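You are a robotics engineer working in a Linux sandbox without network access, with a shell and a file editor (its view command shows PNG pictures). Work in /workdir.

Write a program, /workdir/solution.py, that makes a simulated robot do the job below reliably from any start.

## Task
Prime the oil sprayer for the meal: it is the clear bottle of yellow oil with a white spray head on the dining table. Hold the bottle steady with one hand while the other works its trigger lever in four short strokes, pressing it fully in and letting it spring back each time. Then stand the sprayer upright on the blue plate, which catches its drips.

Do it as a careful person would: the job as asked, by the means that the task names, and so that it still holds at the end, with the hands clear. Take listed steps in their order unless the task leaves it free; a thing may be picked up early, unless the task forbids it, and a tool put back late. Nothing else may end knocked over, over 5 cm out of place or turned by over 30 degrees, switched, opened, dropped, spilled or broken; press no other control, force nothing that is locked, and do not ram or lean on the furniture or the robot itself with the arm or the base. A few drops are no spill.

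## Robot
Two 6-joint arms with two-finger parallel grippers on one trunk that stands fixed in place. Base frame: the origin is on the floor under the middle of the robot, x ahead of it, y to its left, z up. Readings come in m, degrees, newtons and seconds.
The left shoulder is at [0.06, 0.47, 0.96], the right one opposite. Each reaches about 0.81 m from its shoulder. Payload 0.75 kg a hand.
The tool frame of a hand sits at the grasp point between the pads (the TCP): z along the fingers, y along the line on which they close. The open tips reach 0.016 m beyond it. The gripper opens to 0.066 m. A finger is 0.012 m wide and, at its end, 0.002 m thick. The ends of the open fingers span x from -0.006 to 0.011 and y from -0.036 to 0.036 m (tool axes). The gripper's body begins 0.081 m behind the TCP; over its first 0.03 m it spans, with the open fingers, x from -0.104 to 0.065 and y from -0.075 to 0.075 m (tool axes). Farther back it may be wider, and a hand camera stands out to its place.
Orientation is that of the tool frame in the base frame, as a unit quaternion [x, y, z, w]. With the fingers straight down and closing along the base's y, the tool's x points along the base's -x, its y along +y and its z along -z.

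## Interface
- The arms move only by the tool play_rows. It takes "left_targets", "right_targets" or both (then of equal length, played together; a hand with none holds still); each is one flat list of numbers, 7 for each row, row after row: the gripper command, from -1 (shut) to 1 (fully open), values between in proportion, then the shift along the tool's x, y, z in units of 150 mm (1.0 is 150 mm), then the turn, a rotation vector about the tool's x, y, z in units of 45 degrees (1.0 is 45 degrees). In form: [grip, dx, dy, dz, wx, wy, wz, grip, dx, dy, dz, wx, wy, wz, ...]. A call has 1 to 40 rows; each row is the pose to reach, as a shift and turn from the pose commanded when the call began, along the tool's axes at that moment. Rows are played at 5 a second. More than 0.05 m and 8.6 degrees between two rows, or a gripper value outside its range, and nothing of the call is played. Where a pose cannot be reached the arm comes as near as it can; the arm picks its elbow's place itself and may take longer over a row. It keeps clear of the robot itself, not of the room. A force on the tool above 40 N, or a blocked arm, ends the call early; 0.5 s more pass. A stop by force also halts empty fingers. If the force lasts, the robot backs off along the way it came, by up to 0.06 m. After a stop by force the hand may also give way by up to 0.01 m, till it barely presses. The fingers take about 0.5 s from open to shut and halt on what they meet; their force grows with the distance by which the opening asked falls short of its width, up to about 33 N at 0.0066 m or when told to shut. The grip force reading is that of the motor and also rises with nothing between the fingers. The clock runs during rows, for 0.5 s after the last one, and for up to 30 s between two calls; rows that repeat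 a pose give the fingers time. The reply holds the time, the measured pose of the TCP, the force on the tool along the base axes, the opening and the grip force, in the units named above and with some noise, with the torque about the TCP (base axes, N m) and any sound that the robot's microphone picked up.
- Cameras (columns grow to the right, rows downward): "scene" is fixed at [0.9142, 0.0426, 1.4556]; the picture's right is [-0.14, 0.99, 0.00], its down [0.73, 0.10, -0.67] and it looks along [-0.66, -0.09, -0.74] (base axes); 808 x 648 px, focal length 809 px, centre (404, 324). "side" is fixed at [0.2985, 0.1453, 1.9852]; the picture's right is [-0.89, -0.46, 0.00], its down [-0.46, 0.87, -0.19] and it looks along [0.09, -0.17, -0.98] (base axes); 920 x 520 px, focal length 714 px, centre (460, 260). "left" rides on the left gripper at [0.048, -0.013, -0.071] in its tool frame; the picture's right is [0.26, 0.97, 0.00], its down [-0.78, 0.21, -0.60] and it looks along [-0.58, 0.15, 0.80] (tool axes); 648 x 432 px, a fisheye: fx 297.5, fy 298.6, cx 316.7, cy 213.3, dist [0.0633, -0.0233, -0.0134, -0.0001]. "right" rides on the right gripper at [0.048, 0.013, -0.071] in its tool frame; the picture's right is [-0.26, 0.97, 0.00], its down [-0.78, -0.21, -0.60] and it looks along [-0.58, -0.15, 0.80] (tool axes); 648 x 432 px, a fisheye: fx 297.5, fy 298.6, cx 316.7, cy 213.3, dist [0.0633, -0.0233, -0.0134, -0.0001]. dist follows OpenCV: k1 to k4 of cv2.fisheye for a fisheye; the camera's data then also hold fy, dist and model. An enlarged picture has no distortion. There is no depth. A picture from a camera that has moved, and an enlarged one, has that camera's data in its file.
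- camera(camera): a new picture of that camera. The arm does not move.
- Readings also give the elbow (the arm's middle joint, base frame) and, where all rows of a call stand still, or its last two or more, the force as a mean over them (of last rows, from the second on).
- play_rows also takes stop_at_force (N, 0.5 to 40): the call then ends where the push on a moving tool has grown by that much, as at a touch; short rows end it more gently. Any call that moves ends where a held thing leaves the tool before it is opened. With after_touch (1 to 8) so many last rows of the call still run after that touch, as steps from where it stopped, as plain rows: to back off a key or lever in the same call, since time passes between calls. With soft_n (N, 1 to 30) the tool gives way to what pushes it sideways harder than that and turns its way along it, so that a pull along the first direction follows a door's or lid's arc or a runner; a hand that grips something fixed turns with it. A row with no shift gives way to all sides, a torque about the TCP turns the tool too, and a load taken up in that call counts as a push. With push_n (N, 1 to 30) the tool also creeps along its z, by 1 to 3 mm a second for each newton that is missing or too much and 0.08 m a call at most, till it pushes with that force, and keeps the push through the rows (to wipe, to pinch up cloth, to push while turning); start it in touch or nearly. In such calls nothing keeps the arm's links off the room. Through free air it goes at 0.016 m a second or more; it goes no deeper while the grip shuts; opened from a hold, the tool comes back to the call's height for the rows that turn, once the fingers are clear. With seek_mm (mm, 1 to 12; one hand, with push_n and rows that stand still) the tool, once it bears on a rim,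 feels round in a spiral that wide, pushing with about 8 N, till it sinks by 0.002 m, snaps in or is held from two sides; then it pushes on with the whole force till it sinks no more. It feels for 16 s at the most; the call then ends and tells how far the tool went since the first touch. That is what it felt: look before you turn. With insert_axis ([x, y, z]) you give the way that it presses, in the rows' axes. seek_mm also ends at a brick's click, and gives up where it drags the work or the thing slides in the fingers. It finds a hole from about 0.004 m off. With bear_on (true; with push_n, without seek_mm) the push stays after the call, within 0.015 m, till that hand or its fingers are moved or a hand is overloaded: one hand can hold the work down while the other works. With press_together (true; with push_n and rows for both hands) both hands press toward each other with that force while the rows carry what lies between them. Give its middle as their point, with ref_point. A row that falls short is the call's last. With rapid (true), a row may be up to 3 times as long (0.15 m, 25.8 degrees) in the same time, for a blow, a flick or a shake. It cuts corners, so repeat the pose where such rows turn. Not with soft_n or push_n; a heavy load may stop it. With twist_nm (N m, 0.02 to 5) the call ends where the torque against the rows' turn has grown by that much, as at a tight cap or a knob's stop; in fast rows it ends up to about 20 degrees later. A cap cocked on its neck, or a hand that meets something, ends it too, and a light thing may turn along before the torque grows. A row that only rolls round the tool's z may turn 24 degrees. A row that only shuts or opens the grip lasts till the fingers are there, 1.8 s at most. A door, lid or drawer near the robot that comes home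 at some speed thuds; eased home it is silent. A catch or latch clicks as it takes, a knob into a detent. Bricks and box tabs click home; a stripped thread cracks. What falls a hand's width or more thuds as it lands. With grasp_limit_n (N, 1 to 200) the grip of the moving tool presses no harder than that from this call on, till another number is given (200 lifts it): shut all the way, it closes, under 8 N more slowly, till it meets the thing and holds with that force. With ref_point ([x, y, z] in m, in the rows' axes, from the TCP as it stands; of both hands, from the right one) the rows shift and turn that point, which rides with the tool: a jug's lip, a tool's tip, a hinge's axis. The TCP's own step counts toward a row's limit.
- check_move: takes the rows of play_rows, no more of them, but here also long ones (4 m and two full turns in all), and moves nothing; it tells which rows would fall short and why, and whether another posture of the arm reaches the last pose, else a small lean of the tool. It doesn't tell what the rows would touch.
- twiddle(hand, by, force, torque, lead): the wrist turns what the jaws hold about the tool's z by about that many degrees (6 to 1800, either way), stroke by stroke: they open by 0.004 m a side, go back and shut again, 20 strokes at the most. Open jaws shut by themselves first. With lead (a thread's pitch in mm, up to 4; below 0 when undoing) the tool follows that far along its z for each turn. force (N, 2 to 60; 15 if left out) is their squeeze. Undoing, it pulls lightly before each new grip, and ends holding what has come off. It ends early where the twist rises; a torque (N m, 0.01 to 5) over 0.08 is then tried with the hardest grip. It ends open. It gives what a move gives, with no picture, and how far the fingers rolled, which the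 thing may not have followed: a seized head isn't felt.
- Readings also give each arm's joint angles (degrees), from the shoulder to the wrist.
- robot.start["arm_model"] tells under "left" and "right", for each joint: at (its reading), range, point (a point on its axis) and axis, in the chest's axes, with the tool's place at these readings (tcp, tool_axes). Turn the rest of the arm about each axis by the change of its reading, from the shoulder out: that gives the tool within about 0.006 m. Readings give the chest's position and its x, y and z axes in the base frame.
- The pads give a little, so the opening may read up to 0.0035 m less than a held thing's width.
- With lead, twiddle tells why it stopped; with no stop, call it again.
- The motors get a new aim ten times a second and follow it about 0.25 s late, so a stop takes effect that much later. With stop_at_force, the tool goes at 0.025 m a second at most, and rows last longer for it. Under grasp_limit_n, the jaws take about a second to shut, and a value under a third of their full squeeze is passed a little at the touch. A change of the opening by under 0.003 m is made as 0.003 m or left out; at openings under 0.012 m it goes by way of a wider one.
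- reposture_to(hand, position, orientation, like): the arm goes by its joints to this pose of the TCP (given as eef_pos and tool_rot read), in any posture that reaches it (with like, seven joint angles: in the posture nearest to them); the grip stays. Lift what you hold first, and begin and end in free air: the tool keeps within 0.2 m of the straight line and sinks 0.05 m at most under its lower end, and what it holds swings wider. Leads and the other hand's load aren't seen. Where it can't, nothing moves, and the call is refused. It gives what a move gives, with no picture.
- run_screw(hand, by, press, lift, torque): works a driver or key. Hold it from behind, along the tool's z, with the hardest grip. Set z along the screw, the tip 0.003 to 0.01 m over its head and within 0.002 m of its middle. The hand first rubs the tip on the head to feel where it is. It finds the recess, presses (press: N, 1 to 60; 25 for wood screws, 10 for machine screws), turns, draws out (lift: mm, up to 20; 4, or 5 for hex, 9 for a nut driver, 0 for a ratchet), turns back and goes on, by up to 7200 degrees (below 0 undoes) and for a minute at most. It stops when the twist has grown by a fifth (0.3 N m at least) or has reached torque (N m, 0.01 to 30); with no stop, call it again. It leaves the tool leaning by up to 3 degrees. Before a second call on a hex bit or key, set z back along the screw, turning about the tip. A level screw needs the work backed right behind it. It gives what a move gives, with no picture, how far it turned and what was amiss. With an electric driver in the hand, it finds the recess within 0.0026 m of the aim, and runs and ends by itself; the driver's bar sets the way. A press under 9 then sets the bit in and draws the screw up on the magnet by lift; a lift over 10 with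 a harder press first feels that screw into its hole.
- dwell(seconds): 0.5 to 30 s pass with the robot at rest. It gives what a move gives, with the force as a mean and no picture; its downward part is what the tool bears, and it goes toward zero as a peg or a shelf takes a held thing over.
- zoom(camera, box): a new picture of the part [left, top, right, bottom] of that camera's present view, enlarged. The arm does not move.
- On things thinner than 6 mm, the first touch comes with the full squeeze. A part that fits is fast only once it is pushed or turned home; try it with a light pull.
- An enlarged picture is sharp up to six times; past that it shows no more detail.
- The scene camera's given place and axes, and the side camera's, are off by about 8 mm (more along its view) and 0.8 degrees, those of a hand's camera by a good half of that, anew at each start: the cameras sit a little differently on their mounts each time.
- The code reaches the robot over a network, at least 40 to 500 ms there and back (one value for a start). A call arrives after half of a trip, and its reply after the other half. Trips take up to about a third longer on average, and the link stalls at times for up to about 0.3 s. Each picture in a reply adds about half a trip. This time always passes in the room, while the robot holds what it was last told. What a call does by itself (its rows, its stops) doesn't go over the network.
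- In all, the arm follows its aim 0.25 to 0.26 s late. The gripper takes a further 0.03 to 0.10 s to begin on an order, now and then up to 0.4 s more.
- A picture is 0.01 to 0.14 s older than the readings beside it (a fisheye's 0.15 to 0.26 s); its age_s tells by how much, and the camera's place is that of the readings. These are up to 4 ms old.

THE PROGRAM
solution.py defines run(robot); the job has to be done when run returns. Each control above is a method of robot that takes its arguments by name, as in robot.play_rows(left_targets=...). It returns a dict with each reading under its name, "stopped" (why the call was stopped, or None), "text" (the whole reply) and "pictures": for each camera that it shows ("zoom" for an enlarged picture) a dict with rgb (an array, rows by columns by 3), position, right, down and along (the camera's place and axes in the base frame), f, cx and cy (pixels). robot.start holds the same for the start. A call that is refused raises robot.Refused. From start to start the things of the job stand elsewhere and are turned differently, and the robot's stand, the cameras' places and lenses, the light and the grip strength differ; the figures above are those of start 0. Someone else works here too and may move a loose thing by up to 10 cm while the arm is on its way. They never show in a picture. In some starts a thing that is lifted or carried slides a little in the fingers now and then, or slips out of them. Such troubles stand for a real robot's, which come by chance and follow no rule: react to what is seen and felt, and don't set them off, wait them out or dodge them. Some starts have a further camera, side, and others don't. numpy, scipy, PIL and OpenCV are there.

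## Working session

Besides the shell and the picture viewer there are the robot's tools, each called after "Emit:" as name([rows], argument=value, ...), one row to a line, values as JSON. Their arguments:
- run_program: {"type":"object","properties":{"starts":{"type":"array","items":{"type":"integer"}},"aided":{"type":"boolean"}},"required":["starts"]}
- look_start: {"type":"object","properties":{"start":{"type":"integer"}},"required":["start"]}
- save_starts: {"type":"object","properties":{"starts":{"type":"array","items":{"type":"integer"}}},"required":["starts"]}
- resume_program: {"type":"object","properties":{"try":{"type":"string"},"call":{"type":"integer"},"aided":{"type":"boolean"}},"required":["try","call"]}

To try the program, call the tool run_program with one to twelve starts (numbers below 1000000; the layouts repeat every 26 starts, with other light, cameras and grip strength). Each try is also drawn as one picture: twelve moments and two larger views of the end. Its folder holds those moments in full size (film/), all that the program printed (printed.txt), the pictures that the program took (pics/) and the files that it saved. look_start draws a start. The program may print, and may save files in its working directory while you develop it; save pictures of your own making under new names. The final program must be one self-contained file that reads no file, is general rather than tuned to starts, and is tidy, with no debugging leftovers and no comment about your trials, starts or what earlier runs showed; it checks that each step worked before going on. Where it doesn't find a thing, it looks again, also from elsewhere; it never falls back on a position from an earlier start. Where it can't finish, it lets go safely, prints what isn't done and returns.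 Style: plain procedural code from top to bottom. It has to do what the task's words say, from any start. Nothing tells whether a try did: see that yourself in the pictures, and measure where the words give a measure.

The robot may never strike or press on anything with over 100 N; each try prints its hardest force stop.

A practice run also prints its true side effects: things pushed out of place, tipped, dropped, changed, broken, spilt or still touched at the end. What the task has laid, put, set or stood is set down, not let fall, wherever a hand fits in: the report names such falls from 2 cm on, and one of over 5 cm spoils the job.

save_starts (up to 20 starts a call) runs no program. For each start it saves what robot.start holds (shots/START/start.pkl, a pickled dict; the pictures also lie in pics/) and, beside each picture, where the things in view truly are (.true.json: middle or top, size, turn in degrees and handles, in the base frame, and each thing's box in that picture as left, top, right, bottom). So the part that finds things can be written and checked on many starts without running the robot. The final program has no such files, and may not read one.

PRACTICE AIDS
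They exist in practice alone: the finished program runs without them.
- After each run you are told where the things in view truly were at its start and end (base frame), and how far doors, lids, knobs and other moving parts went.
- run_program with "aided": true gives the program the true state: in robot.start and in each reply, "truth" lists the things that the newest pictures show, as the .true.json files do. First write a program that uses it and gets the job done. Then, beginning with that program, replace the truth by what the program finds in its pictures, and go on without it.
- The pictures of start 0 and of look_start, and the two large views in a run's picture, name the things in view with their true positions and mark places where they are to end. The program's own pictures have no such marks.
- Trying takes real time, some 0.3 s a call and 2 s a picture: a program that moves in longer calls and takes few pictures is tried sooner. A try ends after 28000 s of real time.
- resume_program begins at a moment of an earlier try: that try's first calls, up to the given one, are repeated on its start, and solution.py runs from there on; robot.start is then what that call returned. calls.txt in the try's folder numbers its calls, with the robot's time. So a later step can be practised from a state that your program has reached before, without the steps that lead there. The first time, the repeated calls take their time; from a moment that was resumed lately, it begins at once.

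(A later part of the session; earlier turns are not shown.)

```bash
cd /workdir; cat src/40_job.py
```

```text
# ---------------------------------------------------------------- surveying the table

def look(job, camera):
    view = make_view(call(job, "camera", camera=camera)["pictures"][camera], job.gains[camera])
    if camera not in SIDE:
        return view
    return mounted(view, job.mounts[camera], *pose_of(job, camera), job.readings[camera + "_opening"])


def park(job, hand, lookout):
    joints = lookout * MIRROR[hand]
    if np.linalg.norm(pose_error(job, hand, forward(hand, joints))) > 0.05:
        travel(job, hand, joints)


def slide_to_level(view, foot, level):
    """Where a bottle's foot is, given its height: one picture tells little of its distance."""
    ray = foot - view["eye"]
    return foot + ray * (level - foot[2]) / ray[2]


def survey(job):
    """Find the sprayer, its nozzle, the plate and the obstacles, looking from more places if need be.

    A hand's camera is centimetres off from afar, so all views are shifted to agree on the sprayer's place,
    with the scene camera if it sees it. Returns None if the sprayer or the plate is not in sight.
    """
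    free = [hand for hand in ("right", "left") if hand != job.holder]
    level = held_foot(job)[2] if job.holder else TABLE
    sightings = []
    for lookout in LOOKOUTS:
        for hand in free:
            park(job, hand, lookout)
        for camera in ("scene", *free):
            view = look(job, camera)
            fit = search_sprayer(view, level, 2 + 5 * (camera in SIDE) + 3 * bool(job.holder))
            if fit and not (job.holder and np.linalg.norm(fit["foot"] - held_foot(job)) > 0.12):
                sightings.append(SimpleNamespace(view=view, fit=fit, fixed=camera == "scene",
                                                 foot=slide_to_level(view, fit["foot"], level)))
        if not sightings:
            continue
        clearest = max(sightings, key=lambda seen: merit(seen.fit))
        agreeing = [seen for seen in sightings if np.linalg.norm(seen.foot - clearest.foot) < 0.11]
        agreeing.sort(key=lambda seen: (seen.fixed, merit(seen.fit)), reverse=True)
        views = [dict(seen.view, eye=seen.view["eye"] + agreeing[0].foot - seen.foot) for seen in agreeing]
        plate = next((middle for middle, score in map(search_plate, views) if score > 0.55), None)
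        scores = sum(nozzle_scores(seen.view, seen.fit) for seen in agreeing)
        nozzle = NOZZLE_ANGLES[scores.argmax()]
        lead = scores.max() - scores[np.abs(wrap(NOZZLE_ANGLES - nozzle)) > 30].max()
        sure = agreeing[0].fixed and (lead > 2 or job.strokes == STROKES)
        if plate is not None and (sure or job.holder or lookout is LOOKOUTS[-1]):
            foot = on_table(agreeing[0].foot)
            return SimpleNamespace(foot=foot, nozzle=nozzle, plate=plate, fixed=agreeing[0].fixed,
                                   home=job.scene.home if job.scene else foot,
                                   obstacles=np.concatenate([search_obstacles(view, foot) for view in views]))
    return None


# ---------------------------------------------------------------- holding the bottle

def on_table(point):
    return np.append(point[:2], TABLE)


def direction_of(job, hand):
    return azimuth(pose_of(job, hand)[1][:, 2])


def held_sprayer(job):
    """The pose of the held bottle by the holding arm's readings."""
    tcp, tool = pose_of(job, job.holder)
    return {"foot": tcp + tool @ job.held["foot"], "axes": tool @ job.held["axes"], "pressed": 0.0}


def held_foot(job):
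    """Where the held bottle's foot is in the survey's frame."""
    return held_sprayer(job)["foot"] - job.shift


def held_skew(job):
    """The angle from the holding hand's direction to the nozzle."""
    return wrap(azimuth(held_sprayer(job)["axes"][:, 0]) - direction_of(job, job.holder))


def remember_hold(job, sprayer):
    tcp, tool = pose_of(job, job.holder)
    job.held = {"foot": (sprayer["foot"] - tcp) @ tool, "axes": tool.T @ sprayer["axes"]}


def measure_hold(job, turned=False):
    """See how the bottle sits in the hand, its nozzle too if it may have turned; returns the view."""
    view = look(job, job.holder)
    sprayer = fit_sprayer(view, held_sprayer(job), (0.01, 0.01, 0.03), 14)
    if merit(sprayer) < NEAR_MERIT or job.readings[job.holder + "_opening"] < HEAD_RADIUS:
        raise Trouble("the bottle is not seen between the fingers")
    if turned:
        angle = NOZZLE_ANGLES[nozzle_scores(view, sprayer).argmax()]
        sprayer["axes"] = sprayer["axes"] @ turn("z", angle - azimuth(sprayer["axes"][:, 0]))
        sprayer = refine_sprayer(view, sprayer, ["oil", "head", "nozzle", "trigger"], (0.003, 1, 5, 0.01), [4, 3, 2])
    remember_hold(job, sprayer)
    return view


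def grip_is_firm(job):
    """Whether the bottle still sits where the fingers closed on it."""
    axis = job.held["axes"][:, 2]
    return (np.linalg.norm(job.held["foot"] + GRASP_HEIGHT * axis) < 0.012
            and axis @ aim(0, GRASP_PITCH)[2] > np.cos(np.radians(12))
            and abs(job.readings[job.holder + "_opening"] - HELD_OPENING) < 0.005)


def grasp(job, hand, direction):
    """Close a hand round the glass, steering by its own camera. The open fingers clear it by 3 mm."""
    sprayer = upright(job.scene.foot, job.scene.nozzle)
    descend(job, hand, backed_off(hold_pose(sprayer["foot"], direction), 0.02))
    standoff = LOOK_DISTANCE
    for _ in range(10):
        sprayer = fit_sprayer(look(job, hand), sprayer, 0.008 + 2.6 * standoff ** 2, 4 + 20 * standoff)
        if not (convincing(sprayer) if standoff == LOOK_DISTANCE else merit(sprayer) > NEAR_MERIT):
            raise Trouble("the sprayer is not where it was")
        if standoff == LOOK_DISTANCE:
            sprayer["foot"][2] = max(sprayer["foot"][2], TABLE - 0.01)
        lean = spin(np.cross(UP, sprayer["axes"][:, 2]))
        place, attitude = hold_pose(np.zeros(3), direction, standoff)
        offset = pose_error(job, hand, (sprayer["foot"] + lean @ place, attitude))[0] @ attitude
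        if standoff > 0.05 or (np.abs(offset) < [0.005, 0.0015 if standoff else 0.004, 0.005]).all():
            if not standoff:
                break
            standoff = next(nearer for nearer in (0.08, 0.033, 0.0) if nearer < standoff)
        place, attitude = hold_pose(np.zeros(3), direction, standoff)
        goal = sprayer["foot"] + lean @ place, lean @ attitude
        drive(job, hand, goal, 0.04 + standoff / 2)
        move(job, hand, goal, 0.04, 0.004)
    else:
        raise Trouble("the fingers do not get round the bottle")
    set_grip(job, hand, -1)
    job.holder = hand
    job.shift = sprayer["foot"] - job.scene.foot
    job.plumb = sprayer["axes"][:, 2], direction
    remember_hold(job, sprayer)
    measure_hold(job, turned=True)
    if not grip_is_firm(job):
        raise Trouble("the bottle sits badly between the fingers")


def carry_pose(job, foot, direction):
    """The tool pose that has the held bottle upright, with its foot at a place of the survey's frame.

    What stood upright at the grasp leans a little by the arm's readings; part of that error turns with the hand.
    """
    attitude, (plumb, grasped) = aim(direction, GRASP_PITCH), job.plumb
    plumb = unit(plumb + turn("z", direction - grasped) @ plumb)
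    attitude = spin(np.cross(attitude @ job.held["axes"][:, 2], plumb)) @ attitude
    return foot + job.shift - attitude @ job.held["foot"], attitude


def can_stand(job):
    """Whether there is level ground under the held bottle, and not the rim of the plate."""
    return not 0.03 < np.linalg.norm(on_table(held_foot(job)) - job.scene.plate) < PLATE_RADIUS + 0.04


def carry(job, foot, direction):
    """Lift the bottle and take it over a spot in short legs, checking the hold after each."""
    hand = job.holder
    start, facing = on_table(held_foot(job)), direction_of(job, hand)
    legs = int(np.ceil(max(np.linalg.norm(foot - start) / LEG, abs(direction - facing) / 30, 1)))
    for part in np.linspace(0, 1, legs + 1):
        for _ in range(3):
            waypoint = start + part * (foot - start) + HOVER * UP
            move(job, hand, carry_pose(job, waypoint, facing + part * (direction - facing)), 0.06, 0.005)
            measure_hold(job)
            if not grip_is_firm(job) and can_stand(job):
                raise Trouble("the bottle has slid in the fingers")
            if held_foot(job)[2] > TABLE + HOVER - 0.01:
                break
        else:
            raise Trouble("the bottle does not stay up")


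def bring(job, choose, tolerance):
    """Carry the bottle to the place that choose names, until a look shows it there and the plate where it was."""
    for _ in range(4):
        cost, foot, direction = choose()
        if not np.isfinite(cost):
            raise Trouble("the holding hand does not reach the place where the bottle has to go")
        carry(job, foot, direction)
        seen = survey(job)
        if not seen:
            return
        plate = seen.plate if seen.fixed else job.scene.plate
        reached = plate + seen.foot - seen.plate
        error = np.linalg.norm(reached - foot) + np.linalg.norm(plate - job.scene.plate)
        job.shift = job.shift + on_table(held_foot(job)) - reached
        job.scene.plate = plate
        if error < tolerance:
            return


def bring_over_plate(job):
    bring(job, lambda: choose_placing(job.scene, job.holder, direction_of(job, job.holder)), 0.015)


def straighten(job):
    """Turn the hand so that a bottle that has tipped between the pads hangs upright again."""
    hand = job.holder
    for _ in range(3):
        measure_hold(job)
        foot = held_foot(job)
        goal = carry_pose(job, np.append(foot[:2], max(foot[2], TABLE + 0.02)), direction_of(job, hand))
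        if np.linalg.norm(pose_error(job, hand, goal)[1]) < np.radians(4):
            return
        move(job, hand, goal, 0.04, 0.005)


def set_down(job):
    """Lower the bottle in short steps until something bears it, take the pressure off again and open the hand."""
    hand = job.holder
    goal, tool = pose_of(job, hand)
    for _ in range(18):
        before, goal = pose_of(job, hand)[0][2], goal - 0.01 * UP
        drive(job, hand, (goal, tool), 0.02)
        height = pose_of(job, hand)[0][2]
        if (before - height < 0.003 and height - goal[2] > 0.017) or job.readings[hand + "_opening"] < HEAD_RADIUS:
            break
    else:
        raise Trouble("the bottle finds nothing to stand on")
    job.holder = None
    travel(job, hand, joints_of(job, hand))
    set_grip(job, hand, 1)


def withdraw(job, hand):
    """Draw an empty hand back along its fingers, raise it clear of the table and open it."""
    tcp, tool = pose_of(job, hand)
    back = tcp - 0.09 * heading(direction_of(job, hand)), tool
    drive(job, hand, back, 0.05)
    travel(job, hand, raised(hand, back))
    job.low[hand] = False
    if job.grip[hand] < 1:
        set_grip(job, hand, 1)


def let_go(job):
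    """Stand the bottle on level ground, if it is held, and take both hands away from the table."""
    holder = job.holder
    for hand in SIDE:
        if job.low[hand] and hand != holder:
            withdraw(job, hand)
    if not holder:
        return
    if not can_stand(job):
        with suppress(Trouble):
            bring_over_plate(job)
    if job.readings[holder + "_opening"] > HEAD_RADIUS:
        with suppress(Trouble):
            straighten(job)
        set_down(job)
    else:
        job.holder = None
        set_grip(job, holder, 1)
    withdraw(job, holder)


# ---------------------------------------------------------------- working the trigger

def trigger_angle(job):
    """How far the trigger is pressed, in degrees, as the holding hand's camera sees it."""
    view = measure_hold(job)
    sprayer = refine_sprayer(view, held_sprayer(job), ["oil", "head", "nozzle"], (0.002, 1, 3, 0.01), [4, 3, 2])
    remember_hold(job, sprayer)
    angles = np.arange(-4, 24, 0.25)
    scores = []
    for angle in angles:
        points, outward = placed_outline(view, dict(sprayer, pressed=angle), "trigger")
        edges = edge_profiles(view, points, outward, 2, "lab")[2]
        scores.append((edges @ [0.1, 0.25, 0.3, 0.25, 0.1] - 0.3) @ in_sight(view, points))
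    return angles[np.argmax(scores)]


def approach_trigger(job, hand, skew):
    """Find the trigger with the free hand's camera and close its fingers; returns the pose to press from.

    Three looks on the way in are averaged, each by how clearly it shows the trigger.
    The near ones tell its bearing much better than its distance.
    """
    sprayer = upright(held_foot(job), azimuth(held_sprayer(job)["axes"][:, 0]))
    descend(job, hand, backed_off(press_pose(sprayer, skew), -0.03))
    weights, clarities = np.zeros((3, 3)), []
    for near, standoff in enumerate((0.12, 0.08, 0.08)):
        view = look(job, hand)
        seen = fit_sprayer(view, sprayer, 0.025 if near else 0.06, 7)
        if merit(seen) < NEAR_MERIT:
            raise Trouble("the free hand does not see the held sprayer")
        seen = refine_sprayer(view, seen, list(CUES), (0.004, 3, 3, 0.01), [4, 3, 2, 2])
        clarities.append(seen["quality"].get("trigger", 0))
        sight = unit(trigger_tip(seen) - view["eye"])
        weight = (0.02 + clarities[-1] ** 2) * (np.eye(3) + 8 * bool(near) * (np.eye(3) - np.outer(sight, sight)))
        weights += weight
        sprayer["foot"] += np.linalg.solve(weights, weight @ (trigger_tip(seen) - trigger_tip(sprayer)))
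        move(job, hand, press_pose(sprayer, skew, standoff), 0.08, 0.004)
    if max(clarities) < 0.4:
        raise Trouble("the free hand does not see the trigger")
    set_grip(job, hand, -1)
    return press_pose(sprayer, skew)


def stroke(job, hand, side):
    """Press the trigger ever harder until it is seen at its stop or goes no farther, and let it spring back.

    The pressing hand swings about its wrist while both arms brace against the force.
    """
    holder, (tcp, tool) = job.holder, pose_of(job, hand)
    outward, axis = side * pose_of(job, holder)[1][:, 1], held_sprayer(job)["axes"][:, 2]
    joints = {name: joints_of(job, name) for name in SIDE}
    brace = {hand: push_lead(hand, joints[hand], -outward),
             holder: push_lead(holder, joints[holder], outward, trigger_tip(job.held))}
    now = rest = {name: joints[name] + job.lead[name] for name in SIDE}
    angle = 0
    try:
        while True:
            swung = spin(side * (0.022 + 0.0006 * job.push) / HAND * axis) @ tool
            aims = {name: rest[name] + job.push * brace[name] for name in SIDE}
            aims[hand] += inverse(hand, tcp + HAND * (swung - tool)[:, 2], swung) - joints[hand]
            stopped = play(job, {name: np.linspace(now[name], aims[name], 5) for name in SIDE})
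            now = {name: joints_of(job, name) + job.lead[name] for name in SIDE} if stopped else aims
            before, angle = angle, trigger_angle(job)
            last_try = stopped or job.push >= HARDEST_PUSH or not grip_is_firm(job)
            at_stop = max(angle, before) > TRIGGER_IN and (angle - before < 0.6 or last_try)
            if at_stop:
                job.fully_in = min(max(angle, before) - 0.6, job.fully_in)
            if at_stop or angle > job.fully_in:
                job.strokes += 1
                return
            if last_try or (angle < TRIGGER_OUT / 2 and job.push > 12):
                job.push = LIGHTEST_PUSH
                raise Trouble("the trigger does not go fully in")
            job.push = min(job.push + np.clip(0.03 * job.push * (20 - angle), 2, 4.5), HARDEST_PUSH)
    finally:
        play(job, {name: np.linspace(now[name], rest[name], 5) for name in SIDE})


def prime(job):
    """Work the trigger until the sprayer has had all its strokes."""
    hand, skew = OTHER[job.holder], held_skew(job)
    place, attitude = approach_trigger(job, hand, skew)
    place -= trigger_tip(held_sprayer(job))
    job.fully_in = TRIGGER_STOP
    while True:
        if trigger_angle(job) > TRIGGER_OUT:
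            raise Trouble("the trigger has not sprung back")
        if job.strokes == STROKES:
            break
        if not grip_is_firm(job):
            raise Trouble("the bottle has slid in the fingers")
        move(job, hand, (place + trigger_tip(held_sprayer(job)), attitude), 0.08, 0.003)
        stroke(job, hand, np.sign(skew))
    withdraw(job, hand)


# ---------------------------------------------------------------- the job

def begin(robot):
    job = SimpleNamespace(robot=robot, readings=robot.start, scene=None, holder=None,
                          strokes=0, push=LIGHTEST_PUSH, tried=[], fruitless=0,
                          grip=dict.fromkeys(SIDE, 1), low=dict.fromkeys(SIDE, False),
                          lead=dict.fromkeys(SIDE, np.zeros(6)), trim=dict.fromkeys(SIDE, np.zeros(6)))
    pictures = robot.start["pictures"]
    job.gains = {camera: colour_gains(pictures[camera]["rgb"]) for camera in ("scene", *SIDE)}
    job.mounts = {hand: calibrate_mount(make_view(pictures[hand], job.gains[hand]), *pose_of(job, hand),
                                        robot.start[hand + "_opening"]) for hand in SIDE}
    return job


def handle_sprayer(job):
    """Take the sprayer and finish the job with it, or else bring it where it stands handier for the next grasp."""
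    plan = plan_grasp(job.scene, job.strokes == STROKES, job.tried)
    job.tried.append((plan.hand, plan.grasp, job.scene.foot))
    job.fruitless += 1
    grasp(job, plan.hand, plan.grasp)
    job.fruitless = 0
    if not plan.final:
        bring(job, lambda: (0, plan.foot, plan.direction), 0.02)
        return
    if job.strokes < STROKES:
        skew = held_skew(job)
        if abs(abs(skew) - 90) > GREATEST_SKEW:
            raise Trouble("the trigger does not point to the side of the holding hand")
        bring(job, lambda: choose_station(job.scene, plan.hand, skew), 0.025)
        prime(job)
    bring_over_plate(job)


def run(robot):
    job = begin(robot)
    for attempt in range(ATTEMPTS + 1):
        placed = False
        try:
            let_go(job)
            scene = survey(job) or survey(job)
            placed = scene is not None and np.linalg.norm(scene.foot - scene.plate) < 0.04
            if placed and job.strokes == STROKES:
                print("The sprayer is primed and stands on the blue plate.")
                return
            if not scene or attempt >= ATTEMPTS - 1 or job.fruitless == FRUITLESS_GRASPS:
                break
            job.scene = scene
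            handle_sprayer(job)
        except (Trouble, robot.Refused) as trouble:
            print(f"Starting again: {trouble}")
    if job.strokes < STROKES:
        print(f"Not done: {STROKES - job.strokes} of the {STROKES} strokes are missing.")
    if not placed:
        print("Not done: the sprayer is not seen standing on the blue plate.")
```

```bash
cd /workdir; cat src/10_vision.py
```

```text
# ---------------------------------------------------------------- geometry

def unit(v):
    return v / (np.linalg.norm(v, axis=-1, keepdims=True) + 1e-15)


def turn(axis, degrees):
    return Rotation.from_euler(axis, degrees, degrees=True).as_matrix()


def spin(vector):
    return Rotation.from_rotvec(vector).as_matrix()


def wrap(degrees):
    return (degrees + 180) % 360 - 180


def heading(degrees):
    return np.array([np.cos(np.radians(degrees)), np.sin(np.radians(degrees)), 0.0])


def azimuth(v):
    return np.degrees(np.arctan2(v[1], v[0]))


def grid(*axes):
    return np.stack(np.meshgrid(*axes, indexing="ij"), -1).reshape(-1, len(axes))


def span(half, step):
    count = round(half / step)
    return np.arange(-count, count + 1) * step


def cylinder(radius, low, high, rounding):
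    """Points on an upright cylinder with rounded rims."""
    rings = []
    for a in np.radians([0, 22, 45, 68, 90]):
        r, rise = radius - rounding * (1 - np.cos(a)), rounding * (1 - np.sin(a))
        rings += [(r, low + rise), (r, high - rise)]
    return np.array([r * heading(a) + z * UP for r, z in rings for a in range(0, 360, 10)])


def sprayer_part(name, pressed=0.0):
    """Points on a convex part, in the sprayer's frame: z up from its foot, x along the nozzle."""
    if name == "trigger":
        return PIVOT + ROD @ turn("y", pressed - TRIGGER_SLANT).T
    return PARTS[name]


PARTS = {"oil": cylinder(OIL_RADIUS, *OIL_HEIGHTS, 0.002),
         "head": cylinder(HEAD_RADIUS, *HEAD_HEIGHTS, 0.005),
         "nozzle": grid([0.020, 0.0366], [-0.0105, 0.0105], [0.225, 0.239])}
CUES = {"oil": "yellow", "head": "lab", "nozzle": "lab", "trigger": "lab"}
TABLE_SPOTS = grid(np.arange(0.2, 0.9, 0.006), np.arange(-0.6, 0.55, 0.006), [TABLE])
ROD = cylinder(TRIGGER_RADIUS, -TRIGGER_LENGTH, 0.0, 0.0)[:72]


# ---------------------------------------------------------------- pictures

def colour_gains(rgb):
    """Gains that take out a camera's colour cast, judged by the greys among wood and floor."""
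    pixels = rgb[::4, ::4].reshape(-1, 3).astype(float)
    pixels = pixels[(pixels.min(1) > 20) & (pixels.max(1) < 245)]
    warmth = pixels[:, 0] / pixels[:, 2]
    low, high = np.percentile(warmth, [12, 24])
    greys = pixels[(warmth >= low) & (warmth <= high)]
    return np.clip(np.median(greys[:, 1:2] / greys, axis=0) * [0.97, 1, 1.05], 0.7, 1.4)


def make_view(picture, gains):
    """A picture's camera model together with the colour maps that the fits work on."""
    rgb = cv2.GaussianBlur((picture["rgb"] * gains / 255).astype(np.float32), (0, 0), 0.9)
    red, green, blue = cv2.split(rgb)
    yellow = (np.minimum(red, green) - blue - 0.7 * np.abs(0.9 * red - green)) / (red + 0.04)
    rgb = np.minimum(rgb, 1)
    return {"eye": np.array(picture["position"], float),
            "axes": np.array([picture["right"], picture["down"], picture["along"]], float),
            "focal": np.array([picture["f"], picture.get("fy", picture["f"])]),
            "centre": np.array([picture["cx"], picture["cy"]]),
            "dist": picture["dist"] if picture.get("model") == "fisheye" else None,
            "size": np.array(rgb.shape[1::-1]),
            "rgb": rgb,
            "lab": cv2.cvtColor(rgb, cv2.COLOR_RGB2Lab),
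            "yellow": np.clip((yellow - 0.03) / 0.35, 0, 1),
            "deep yellow": np.clip((yellow - 0.28) / 0.15, 0, 1),
            "blue": np.clip(((blue - green) / (blue + 0.04) - 0.14) / 0.1, 0, 1),
            "teal": np.clip(((green - red) / (green + 0.08) - 0.14) / 0.06, 0, 1) * (blue < 1.35 * green),
            "screens": []}


def project(view, points):
    local = (points - view["eye"]) @ view["axes"].T
    if view["dist"] is None:
        flat = local[..., :2] / np.maximum(local[..., 2:], 1e-3)
    else:
        radius = np.linalg.norm(local[..., :2], axis=-1, keepdims=True) + 1e-12
        angle = np.minimum(np.arctan2(radius, local[..., 2:]), 1.3)
        bent = angle * np.polyval([*view["dist"][::-1], 1], angle ** 2)
        flat = local[..., :2] / radius * bent
    return view["centre"] + view["focal"] * flat


def read(image, pixels):
    """Bilinear samples of an image at an array of pixels."""
    at = [pixels[..., 1], pixels[..., 0]]
    if image.ndim == 2:
        return map_coordinates(image, at, order=1, mode="nearest")
    return np.stack([read(image[..., c], pixels) for c in range(3)], -1)


def in_sight(view, points, border=3):
    """Which points lie inside the picture and not behind the hand's own fingers."""
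    pixels = project(view, points)
    seen = ((pixels > border) & (pixels < view["size"] - 1 - border)).all(-1)
    if view["dist"] is not None:
        seen &= np.linalg.norm(pixels - view["centre"], axis=-1) < 305
    rays = unit(points - view["eye"])
    for normals in view["screens"]:
        seen &= (rays @ normals.T > 0.012).any(-1)
    return seen


def edge_profiles(view, points, outward, reach, cue):
    """Edge strength (0 to 1) at each whole pixel along the outward normals of outline points."""
    pixels = project(view, points)
    normals = unit(project(view, points + 1e-4 * outward) - pixels)
    line = pixels[:, None] + np.arange(-reach - 1, reach + 2)[:, None] * normals[:, None]
    sideways = normals[:, None, ::-1] * [1.5, -1.5]
    values = sum(read(view[cue], line + k * sideways) for k in (-1, 0, 1)) / 3
    drop = values[:, :-2] - values[:, 2:]
    if cue == "yellow":
        strength = np.maximum(drop, 0) / 0.15 * np.clip(2 - 2 * values[:, 2:], 0, 1)
    else:
        strength = np.linalg.norm(drop, axis=-1) / 4.0
    return pixels, normals, strength ** 2 / (1 + strength ** 2), strength


def match_scores(view, points, outward, cue, moved, blur):
    """Summed edge strength for several displaced copies (first axis of moved) of an outline."""
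    pixels = project(view, points)
    normals = unit(project(view, points + 1e-4 * outward) - pixels)
    offsets = np.round(((project(view, moved) - pixels) * normals).sum(-1)).astype(int)
    reach = min(np.abs(offsets).max(), 200) + 3
    edges = gaussian_filter1d(edge_profiles(view, points, outward, reach, cue)[2], blur, axis=1)
    found = edges[np.arange(len(points)), np.clip(offsets + reach, 0, 2 * reach)]
    return (found * in_sight(view, moved)).sum(-1)


def snap(view, outlines, place, values, mean, spread, widths):
    """Adjust values so that the placed outlines lie on the picture's edges.

    outlines(values) lists (name, cue, points, outward) and place(name, points, values) carries
    them into the view's frame; mean and spread hold the values where the picture says little.
    """
    values, spread = np.array(values, float), np.array(spread, float)
    for width in widths:
        targets = []
        for name, cue, points, outward in outlines(values):
            here = place(name, points, values)
            reach = int(2 * width) + 2
            pixels, normals, edges, raw = edge_profiles(
                view, here, place(name, points + outward, values) - here, reach, cue)
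            near = np.exp(-0.5 * (np.arange(-reach, reach + 1) / width) ** 2)
            peaks = np.zeros_like(edges)
            peaks[:, 1:-1] = (raw[:, 1:-1] >= raw[:, 2:]) & (raw[:, 1:-1] > raw[:, :-2])
            best = np.clip((peaks * edges * near).argmax(1), 1, 2 * reach - 1)
            rows = np.arange(len(best))
            before, top, after = raw[rows, best - 1], raw[rows, best], raw[rows, best + 1]
            fine = np.clip((after - before) / np.maximum(2 * (2 * top - before - after), 1e-6), -.5, .5)
            targets.append((name, points, pixels + (best - reach + fine)[:, None] * normals, normals,
                            (peaks * edges)[rows, best] * in_sight(view, here)))
        if not targets:
            return values, {}

        def misses(v):
            return [((project(view, place(name, points, v)) - goal) * normals).sum(-1)
                    for name, points, goal, normals, _ in targets]

        strength = np.concatenate([target[4] for target in targets])
        miss = np.concatenate(misses(values))
        slope = np.stack([(np.concatenate(misses(values + 1e-3 * step)) - miss) * 1e3
                          for step in np.diag(spread)], 1)
        change = np.zeros(len(values))
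        for softness in (width, width / 2, width / 3):
            weight = strength / (1 + ((miss + slope @ change) / softness) ** 2) / 4
            change = np.linalg.solve(slope.T @ (slope * weight[:, None]) + np.eye(len(values)),
                                     (mean - values) / spread - slope.T @ (weight * miss))
        values = values + change * spread
    return values, {target[0]: float(np.mean(target[4] * (np.abs(miss) < 1.5)))
                    for target, miss in zip(targets, misses(values))}


# ---------------------------------------------------------------- the hand cameras

def finger_edges(opening, eye):
    """For each finger, the three edges that outline it to the hand camera, with outward normals."""
    fingers = []
    for side in (-1, 1):
        corners = (FINGER + [0, opening / 2, 0]) * [1, side, 1]
        edges = []
        for a, b in ((corners[0], corners[1]), (corners[1], corners[2]), (corners[3], corners[4])):
            normal = unit(np.cross(a - eye, b - eye))
            edges.append((a, b, normal * np.sign(normal @ (eye - corners.mean(0)))))
        fingers.append(edges)
    return fingers


def calibrate_mount(view, tcp, tool, opening):
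    """Where a hand camera truly sits in its tool frame, from the outline of the open fingers."""
    eye, axes = (view["eye"] - tcp) @ tool, view["axes"] @ tool
    view = dict(view, eye=eye, axes=axes)
    edges = sum(finger_edges(opening, eye), [])
    along = [np.linspace(0.1, 0.9, 4 + int(300 * np.linalg.norm(b - a))) for a, b, _ in edges]
    points = np.array([a + t * (b - a) for (a, b, _), ts in zip(edges, along) for t in ts])
    outward = np.array([normal for (_, _, normal), ts in zip(edges, along) for _ in ts])
    shifts = grid(*[span(0.012, 0.0012)] * 3)
    scores = match_scores(view, points, outward, "lab", points + shifts[:, None], 1.5)
    values, quality = snap(view, lambda v: [("fingers", "lab", points, outward)],
                           lambda _, p, v: eye + (p - eye) @ spin(v[3:]).T + v[:3],
                           [*shifts[scores.argmax()], 0, 0, 0], np.zeros(6),
                           [0.004] * 3 + [0.006] * 3, [4, 3, 2, 2])
    twist = spin(values[3:])
    return {"eye": eye - values[:3] @ twist, "axes": axes @ twist, "quality": quality["fingers"]}


def mounted(view, mount, tcp, tool, opening):
    """A hand camera's view, placed by its calibrated mount in the frame of that arm's readings."""
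    screens = [np.array([tool @ normal for _, _, normal in edges])
               for edges in finger_edges(opening, mount["eye"])]
    return dict(view, eye=tcp + tool @ mount["eye"], axes=mount["axes"] @ tool.T, screens=screens)


# ---------------------------------------------------------------- finding the sprayer

def outline(cloud, eye, count):
    """Evenly spaced points on the outline of a convex cloud seen from eye, with outward normals."""
    rays = cloud - eye
    forward = unit(rays.mean(0))
    across = np.linalg.svd(forward[None])[2][1:]
    flat = rays @ across.T / (rays @ forward)[:, None]
    hull = cv2.convexHull(flat.astype(np.float32) * 1000, returnPoints=False).ravel()
    hull = np.append(hull, hull[0])
    arc = np.append(0, np.cumsum(np.linalg.norm(np.diff(flat[hull], axis=0), axis=1)))
    at = (np.arange(count) + 0.5) / count * arc[-1]
    points = np.stack([np.interp(at, arc, cloud[hull, k]) for k in range(3)], 1)
    normals = unit(np.cross(np.diff(cloud[hull], axis=0)[np.searchsorted(arc, at) - 1], points - eye))
    return points, normals * np.sign(normals @ -forward)[:, None]


def part_outline(name, eye, pressed=0.0):
    """The outline of a part that the head leaves visible, all in the sprayer's frame."""
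    count = {"oil": 90, "head": 70, "nozzle": 20, "trigger": 44}[name]
    points, outward = outline(sprayer_part(name, pressed), eye, count)
    if name == "head":
        return points, outward
    path = points[:, None] + unit(eye - points)[:, None] * np.arange(0, 0.2, 0.004)[:, None]
    covered = (np.hypot(path[..., 0], path[..., 1]) < HEAD_RADIUS + 0.001) \
        & (path[..., 2] > 0.135) & (path[..., 2] < 0.239)
    free = ~covered.any(1)
    return points[free], outward[free]


def placed_outline(view, pose, name):
    points, outward = part_outline(name, (view["eye"] - pose["foot"]) @ pose["axes"], pose["pressed"])
    return pose["foot"] + points @ pose["axes"].T, outward @ pose["axes"].T


def upright(foot, nozzle=0.0):
    return {"foot": np.array(foot, float), "axes": turn("z", nozzle), "pressed": 0.0}


def refine_sprayer(view, pose, names, spread, widths):
    """Snap the named parts to the picture. spread: position (m), lean, nozzle, trigger (degrees)."""
    middle = 0.09 * UP

    def posed(v):
        axes = pose["axes"] @ spin([v[3], v[4], 0]) @ turn("z", v[5])
        return dict(pose, foot=pose["foot"] + (pose["axes"] - axes) @ middle + v[:3], axes=axes,
                    pressed=pose["pressed"] + v[6])

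    def outlines(v):
        now = posed(v)
        found = []
        for name in names:
            points, outward = part_outline(name, (view["eye"] - now["foot"]) @ now["axes"], now["pressed"])
            seen = in_sight(view, now["foot"] + points @ now["axes"].T)
            points, outward = points[seen], outward[seen]
            if name == "trigger":
                back = turn("y", now["pressed"])
                points, outward = PIVOT + (points - PIVOT) @ back, outward @ back
            if len(points) > 3:
                found.append((name, CUES[name], points, outward))
        return found

    def place(name, points, v):
        now = posed(v)
        if name == "trigger":
            points = PIVOT + (points - PIVOT) @ turn("y", now["pressed"]).T
        return now["foot"] + points @ now["axes"].T

    position, lean, nozzle, trigger = spread
    values, quality = snap(view, outlines, place, np.zeros(7), np.zeros(7),
                           [position] * 3 + [np.radians(lean)] * 2 + [nozzle, trigger], widths)
    return dict(posed(values), quality=quality)


def silhouettes(view, feet, axes, radius, low, high):
    """For many poses of a cylinder at once: pixels on its outline, their outward normals and which are in sight."""
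    height = ((view["eye"] - feet) * axes).sum(1, keepdims=True)
    radial = view["eye"] - feet - height * axes
    graze = np.arccos(np.minimum(radius / np.linalg.norm(radial, axis=1, keepdims=True), 1))
    part, level = np.linspace(0, 1, 7)[:-1], np.zeros(6)
    angles = np.hstack([graze + level, graze + part * (2 * np.pi * (height > high) - 2 * graze),
                        level - graze, part * (2 * graze - 2 * np.pi * (height < low)) - graze])[..., None]
    heights = low + (high - low) * np.hstack([part, level + 1, 1 - part, level])[:, None]
    toward = unit(radial)[:, None]
    corners = feet[:, None] + heights * axes[:, None] \
        + radius * (np.cos(angles) * toward + np.sin(angles) * np.cross(axes[:, None], toward))
    pixels = project(view, corners)
    sides = np.roll(pixels, -1, 1) - pixels
    return pixels + sides / 2, unit(sides[..., ::-1] * [-1, 1]), in_sight(view, (corners + np.roll(corners, -1, 1)) / 2)


def oriented_edges(view):
    """Maps of edge strength, one for each of eight directions across the edge. Clutter scores near zero."""
    if "edges" not in view:
        dx, dy = (cv2.Sobel(view["lab"], cv2.CV_32F, *order) / 16 for order in ((1, 0), (0, 1)))
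        power = np.array([((dx * np.cos(a) + dy * np.sin(a)) ** 2).sum(-1) for a in np.arange(8) * np.pi / 8], np.float32)
        power = power / (1 + power) * (power / (power.max(0) + 1e-6)) ** 4
        view["edges"] = power - 0.7 * power.mean(0)
    return view["edges"]


def pose_scores(view, feet, axes, blur):
    """How well many poses agree with a picture, seen with a blur: yellow in the oil's outline, edges along the head's."""
    def at(pixels):
        return tuple(np.clip(np.round(pixels).astype(int), 0, view["size"] - 1).T[::-1].swapaxes(1, 2))

    def mean(values, seen):
        return (values * seen).sum(1) / (seen.sum(1) + 4)

    yellow = cv2.GaussianBlur(view["yellow"], (0, 0), blur / 2)
    pixels, normals, seen = silhouettes(view, feet, axes, OIL_RADIUS, *OIL_HEIGHTS)
    inside, outside = (yellow[at(pixels + side * (1 + blur) * normals)] for side in (-1, 1))
    edges = np.tanh(np.array([cv2.GaussianBlur(edge, (0, 0), blur) for edge in oriented_edges(view)]) * blur)

    def edge_score(pixels, normals, seen):
        direction = np.round(np.arctan2(normals[..., 1], normals[..., 0]) * 8 / np.pi).astype(int) % 8
        return mean(edges[(direction, *at(pixels))], seen)

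    return mean(1.3 * inside - outside, seen) + 0.6 * edge_score(pixels, normals, seen) \
        + edge_score(*silhouettes(view, feet, axes, HEAD_RADIUS, *HEAD_HEIGHTS))


def merit(pose):
    return sum(pose["quality"].values())


def fit_sprayer(view, pose, reach, lean):
    """The bottle's axis in one picture, from a pose that may be off by reach (one for each of its axes, or for all) and lean.

    A swarm of poses is thinned out and resampled ever more finely; its best members are snapped to the edges.
    """
    random = np.random.default_rng(0)
    middle = pose["foot"] + GRASP_HEIGHT * pose["axes"][:, 2]
    ranges = np.append(np.broadcast_to(reach, 3), np.radians([lean, lean]))
    pixel = np.linalg.norm(middle - view["eye"]) / view["focal"][0]
    swarm = random.uniform(-1, 1, (5000, 5))
    for spread in (0.16, 0.11, 0.07, 0.045, 0.03, 0.02):
        leans = spin((swarm * ranges)[:, 3:] @ pose["axes"].T[:2])
        axes = leans @ pose["axes"][:, 2]
        feet = middle + (swarm * ranges)[:, :3] @ pose["axes"].T - GRASP_HEIGHT * axes
        blur = np.clip(0.8 * spread * np.max(reach) / pixel, 1.5, 12)
        order = np.argsort(0.02 * (swarm ** 2).sum(1) - pose_scores(view, feet, axes, blur))
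        swarm = np.repeat(swarm[order[:120]], 12, 0) + random.normal(0, spread, (1440, 5)) * [1, 1, 1, 1.5, 1.5]
    starts = [pose] + [dict(pose, foot=feet[k], axes=leans[k] @ pose["axes"]) for k in order[[0, 15]]]
    fits = [refine_sprayer(view, start, ["oil", "head"], (0.01, min(lean / 2, 4), 1, 1), [4, 3, 2, 2]) for start in starts]
    for fit in fits:
        fit["quality"]["match"] = pose_scores(view, fit["foot"][None], fit["axes"].T[2:], 2.0)[0]
    return max(fits, key=lambda fit: merit(fit) + 0.1 * (fit is fits[0]))


def nozzle_scores(view, pose):
    """How well the picture supports each of NOZZLE_ANGLES as the nozzle's azimuth."""
    face = pose["foot"] + np.linspace(0.18, 0.23, 8)[:, None] * pose["axes"][:, 2]
    white = np.median(read(view["lab"], project(view, face)), axis=0)
    blur = max(1.0, 0.001 * view["focal"][0] / np.linalg.norm(face[0] - view["eye"]))
    reach = int(3 * blur)
    near = np.exp(-0.5 * (np.arange(-reach, reach + 1) / (1.5 * blur)) ** 2)
    scores = np.zeros(len(NOZZLE_ANGLES))
    for k, angle in enumerate(NOZZLE_ANGLES):
        turned = dict(pose, axes=pose["axes"] @ turn("z", angle - azimuth(pose["axes"][:, 0])))
        for name in ("nozzle", "trigger"):
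            points, outward = placed_outline(view, turned, name)
            seen = in_sight(view, points)
            points, outward = points[seen], outward[seen]
            if len(points):
                edges = (edge_profiles(view, points, outward, reach, "lab")[2] * near).max(1)
                colour = read(view["lab"], project(view, points - 0.003 * outward)) - white
                alike = np.exp(-0.5 * ((colour / [25, 8, 10]) ** 2).sum(1))
                scores[k] += (edges * alike - 0.3).sum()
    return scores


def convincing(pose):
    """Whether a fit is good enough to stand for the sprayer without any earlier sighting."""
    return merit(pose) > FAR_MERIT and pose["quality"].get("oil", 0) > 0.35


def share(view, image, spots, sideways, heights, nearer=0.0):
    """For each spot on the table, the mean of an image over a panel that stands there facing the camera."""
    across = unit(np.cross(UP, spots - view["eye"]))
    panel = grid(sideways, heights)
    points = (spots + nearer * np.cross(UP, across))[:, None] + panel[:, :1] * across[:, None] + panel[:, 1:] * UP
    seen = in_sight(view, points)
    return (read(image, project(view, points)) * seen).sum(1) / np.maximum(seen.sum(1), len(panel) / 2)


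def search_sprayer(view, level, lean):
    """The best fit among the spots on a level that look like yellow oil under a white head, or None."""
    oil, lab = view["deep yellow"], view["lab"]
    tint = np.hypot(lab[..., 1], lab[..., 2]) / (lab[..., 0] + 1)
    white = np.clip((lab[..., 0] - 35) / 25, 0, 1) * np.clip((0.42 - tint) / 0.15, 0, 1)
    spots = TABLE_SPOTS + (level - TABLE) * UP
    spots = spots[share(view, oil, spots, [0], [0.02, 0.07]) > 0.3]
    body = share(view, oil, spots, [-0.02, 0, 0.02], [0.01, 0.04, 0.07, 0.09])
    beside = share(view, oil, spots, [-0.035, 0.035], [0.02, 0.05, 0.08]) \
        + 0.5 * share(view, oil, spots, [-0.015, 0.015], [0.135, 0.15])
    head = share(view, white, spots, [-0.015, 0, 0.015], [0.18, 0.205, 0.23])
    scores = (body - 0.8 * beside) * (0.3 + 0.7 * head)
    fits = []
    while len(fits) < 4 and scores.max(initial=0) > 0.3:
        spot = spots[scores.argmax()]
        fits.append(fit_sprayer(view, upright(spot), 0.025, lean))
        scores[np.linalg.norm(spots - spot, axis=1) < 0.05] = 0
    fits = [fit for fit in fits if convincing(fit) and abs(fit["foot"][2] - level) < 0.06]
    return max(fits, key=merit, default=None)


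# ---------------------------------------------------------------- finding the plate and the obstacles

def search_plate(view):
    """The middle of the blue plate, at the table's height, and a score from 0 to 1."""
    def ring(spots, radii):
        points = spots[:, None] + [r * heading(a) + PLATE_RIM * UP for r in radii for a in range(0, 360, 15)]
        seen = in_sight(view, points)
        return (read(view["blue"], project(view, points)) * seen).sum(1) \
            / np.maximum(seen.sum(1), 0.6 * seen.shape[1])

    spots = TABLE_SPOTS[::7]
    middle = spots[(ring(spots, [0.04, 0.08]) - ring(spots, [0.125])).argmax()]
    spots = middle + grid(span(0.036, 0.002), span(0.036, 0.002), [0])
    scores = ring(spots, PLATE_RADIUS - np.array([0.004, 0.018, 0.028])) \
        - ring(spots, PLATE_RADIUS + np.array([0.004, 0.01, 0.02]))
    return spots[scores.argmax()], scores.max()


def search_obstacles(view, foot):
    """Spots where a mug, a jug or the like, as wide as OBSTACLE_RADIUS, seems to stand."""
    spots = TABLE_SPOTS[np.linalg.norm((TABLE_SPOTS - foot)[:, :2], axis=1) > 0.095][::2]
    glaze = np.maximum(view["deep yellow"], view["teal"])
    return spots[share(view, glaze, spots, [-0.022, 0, 0.022], [0.02, 0.045, 0.07], 0.033) > 0.8]
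```

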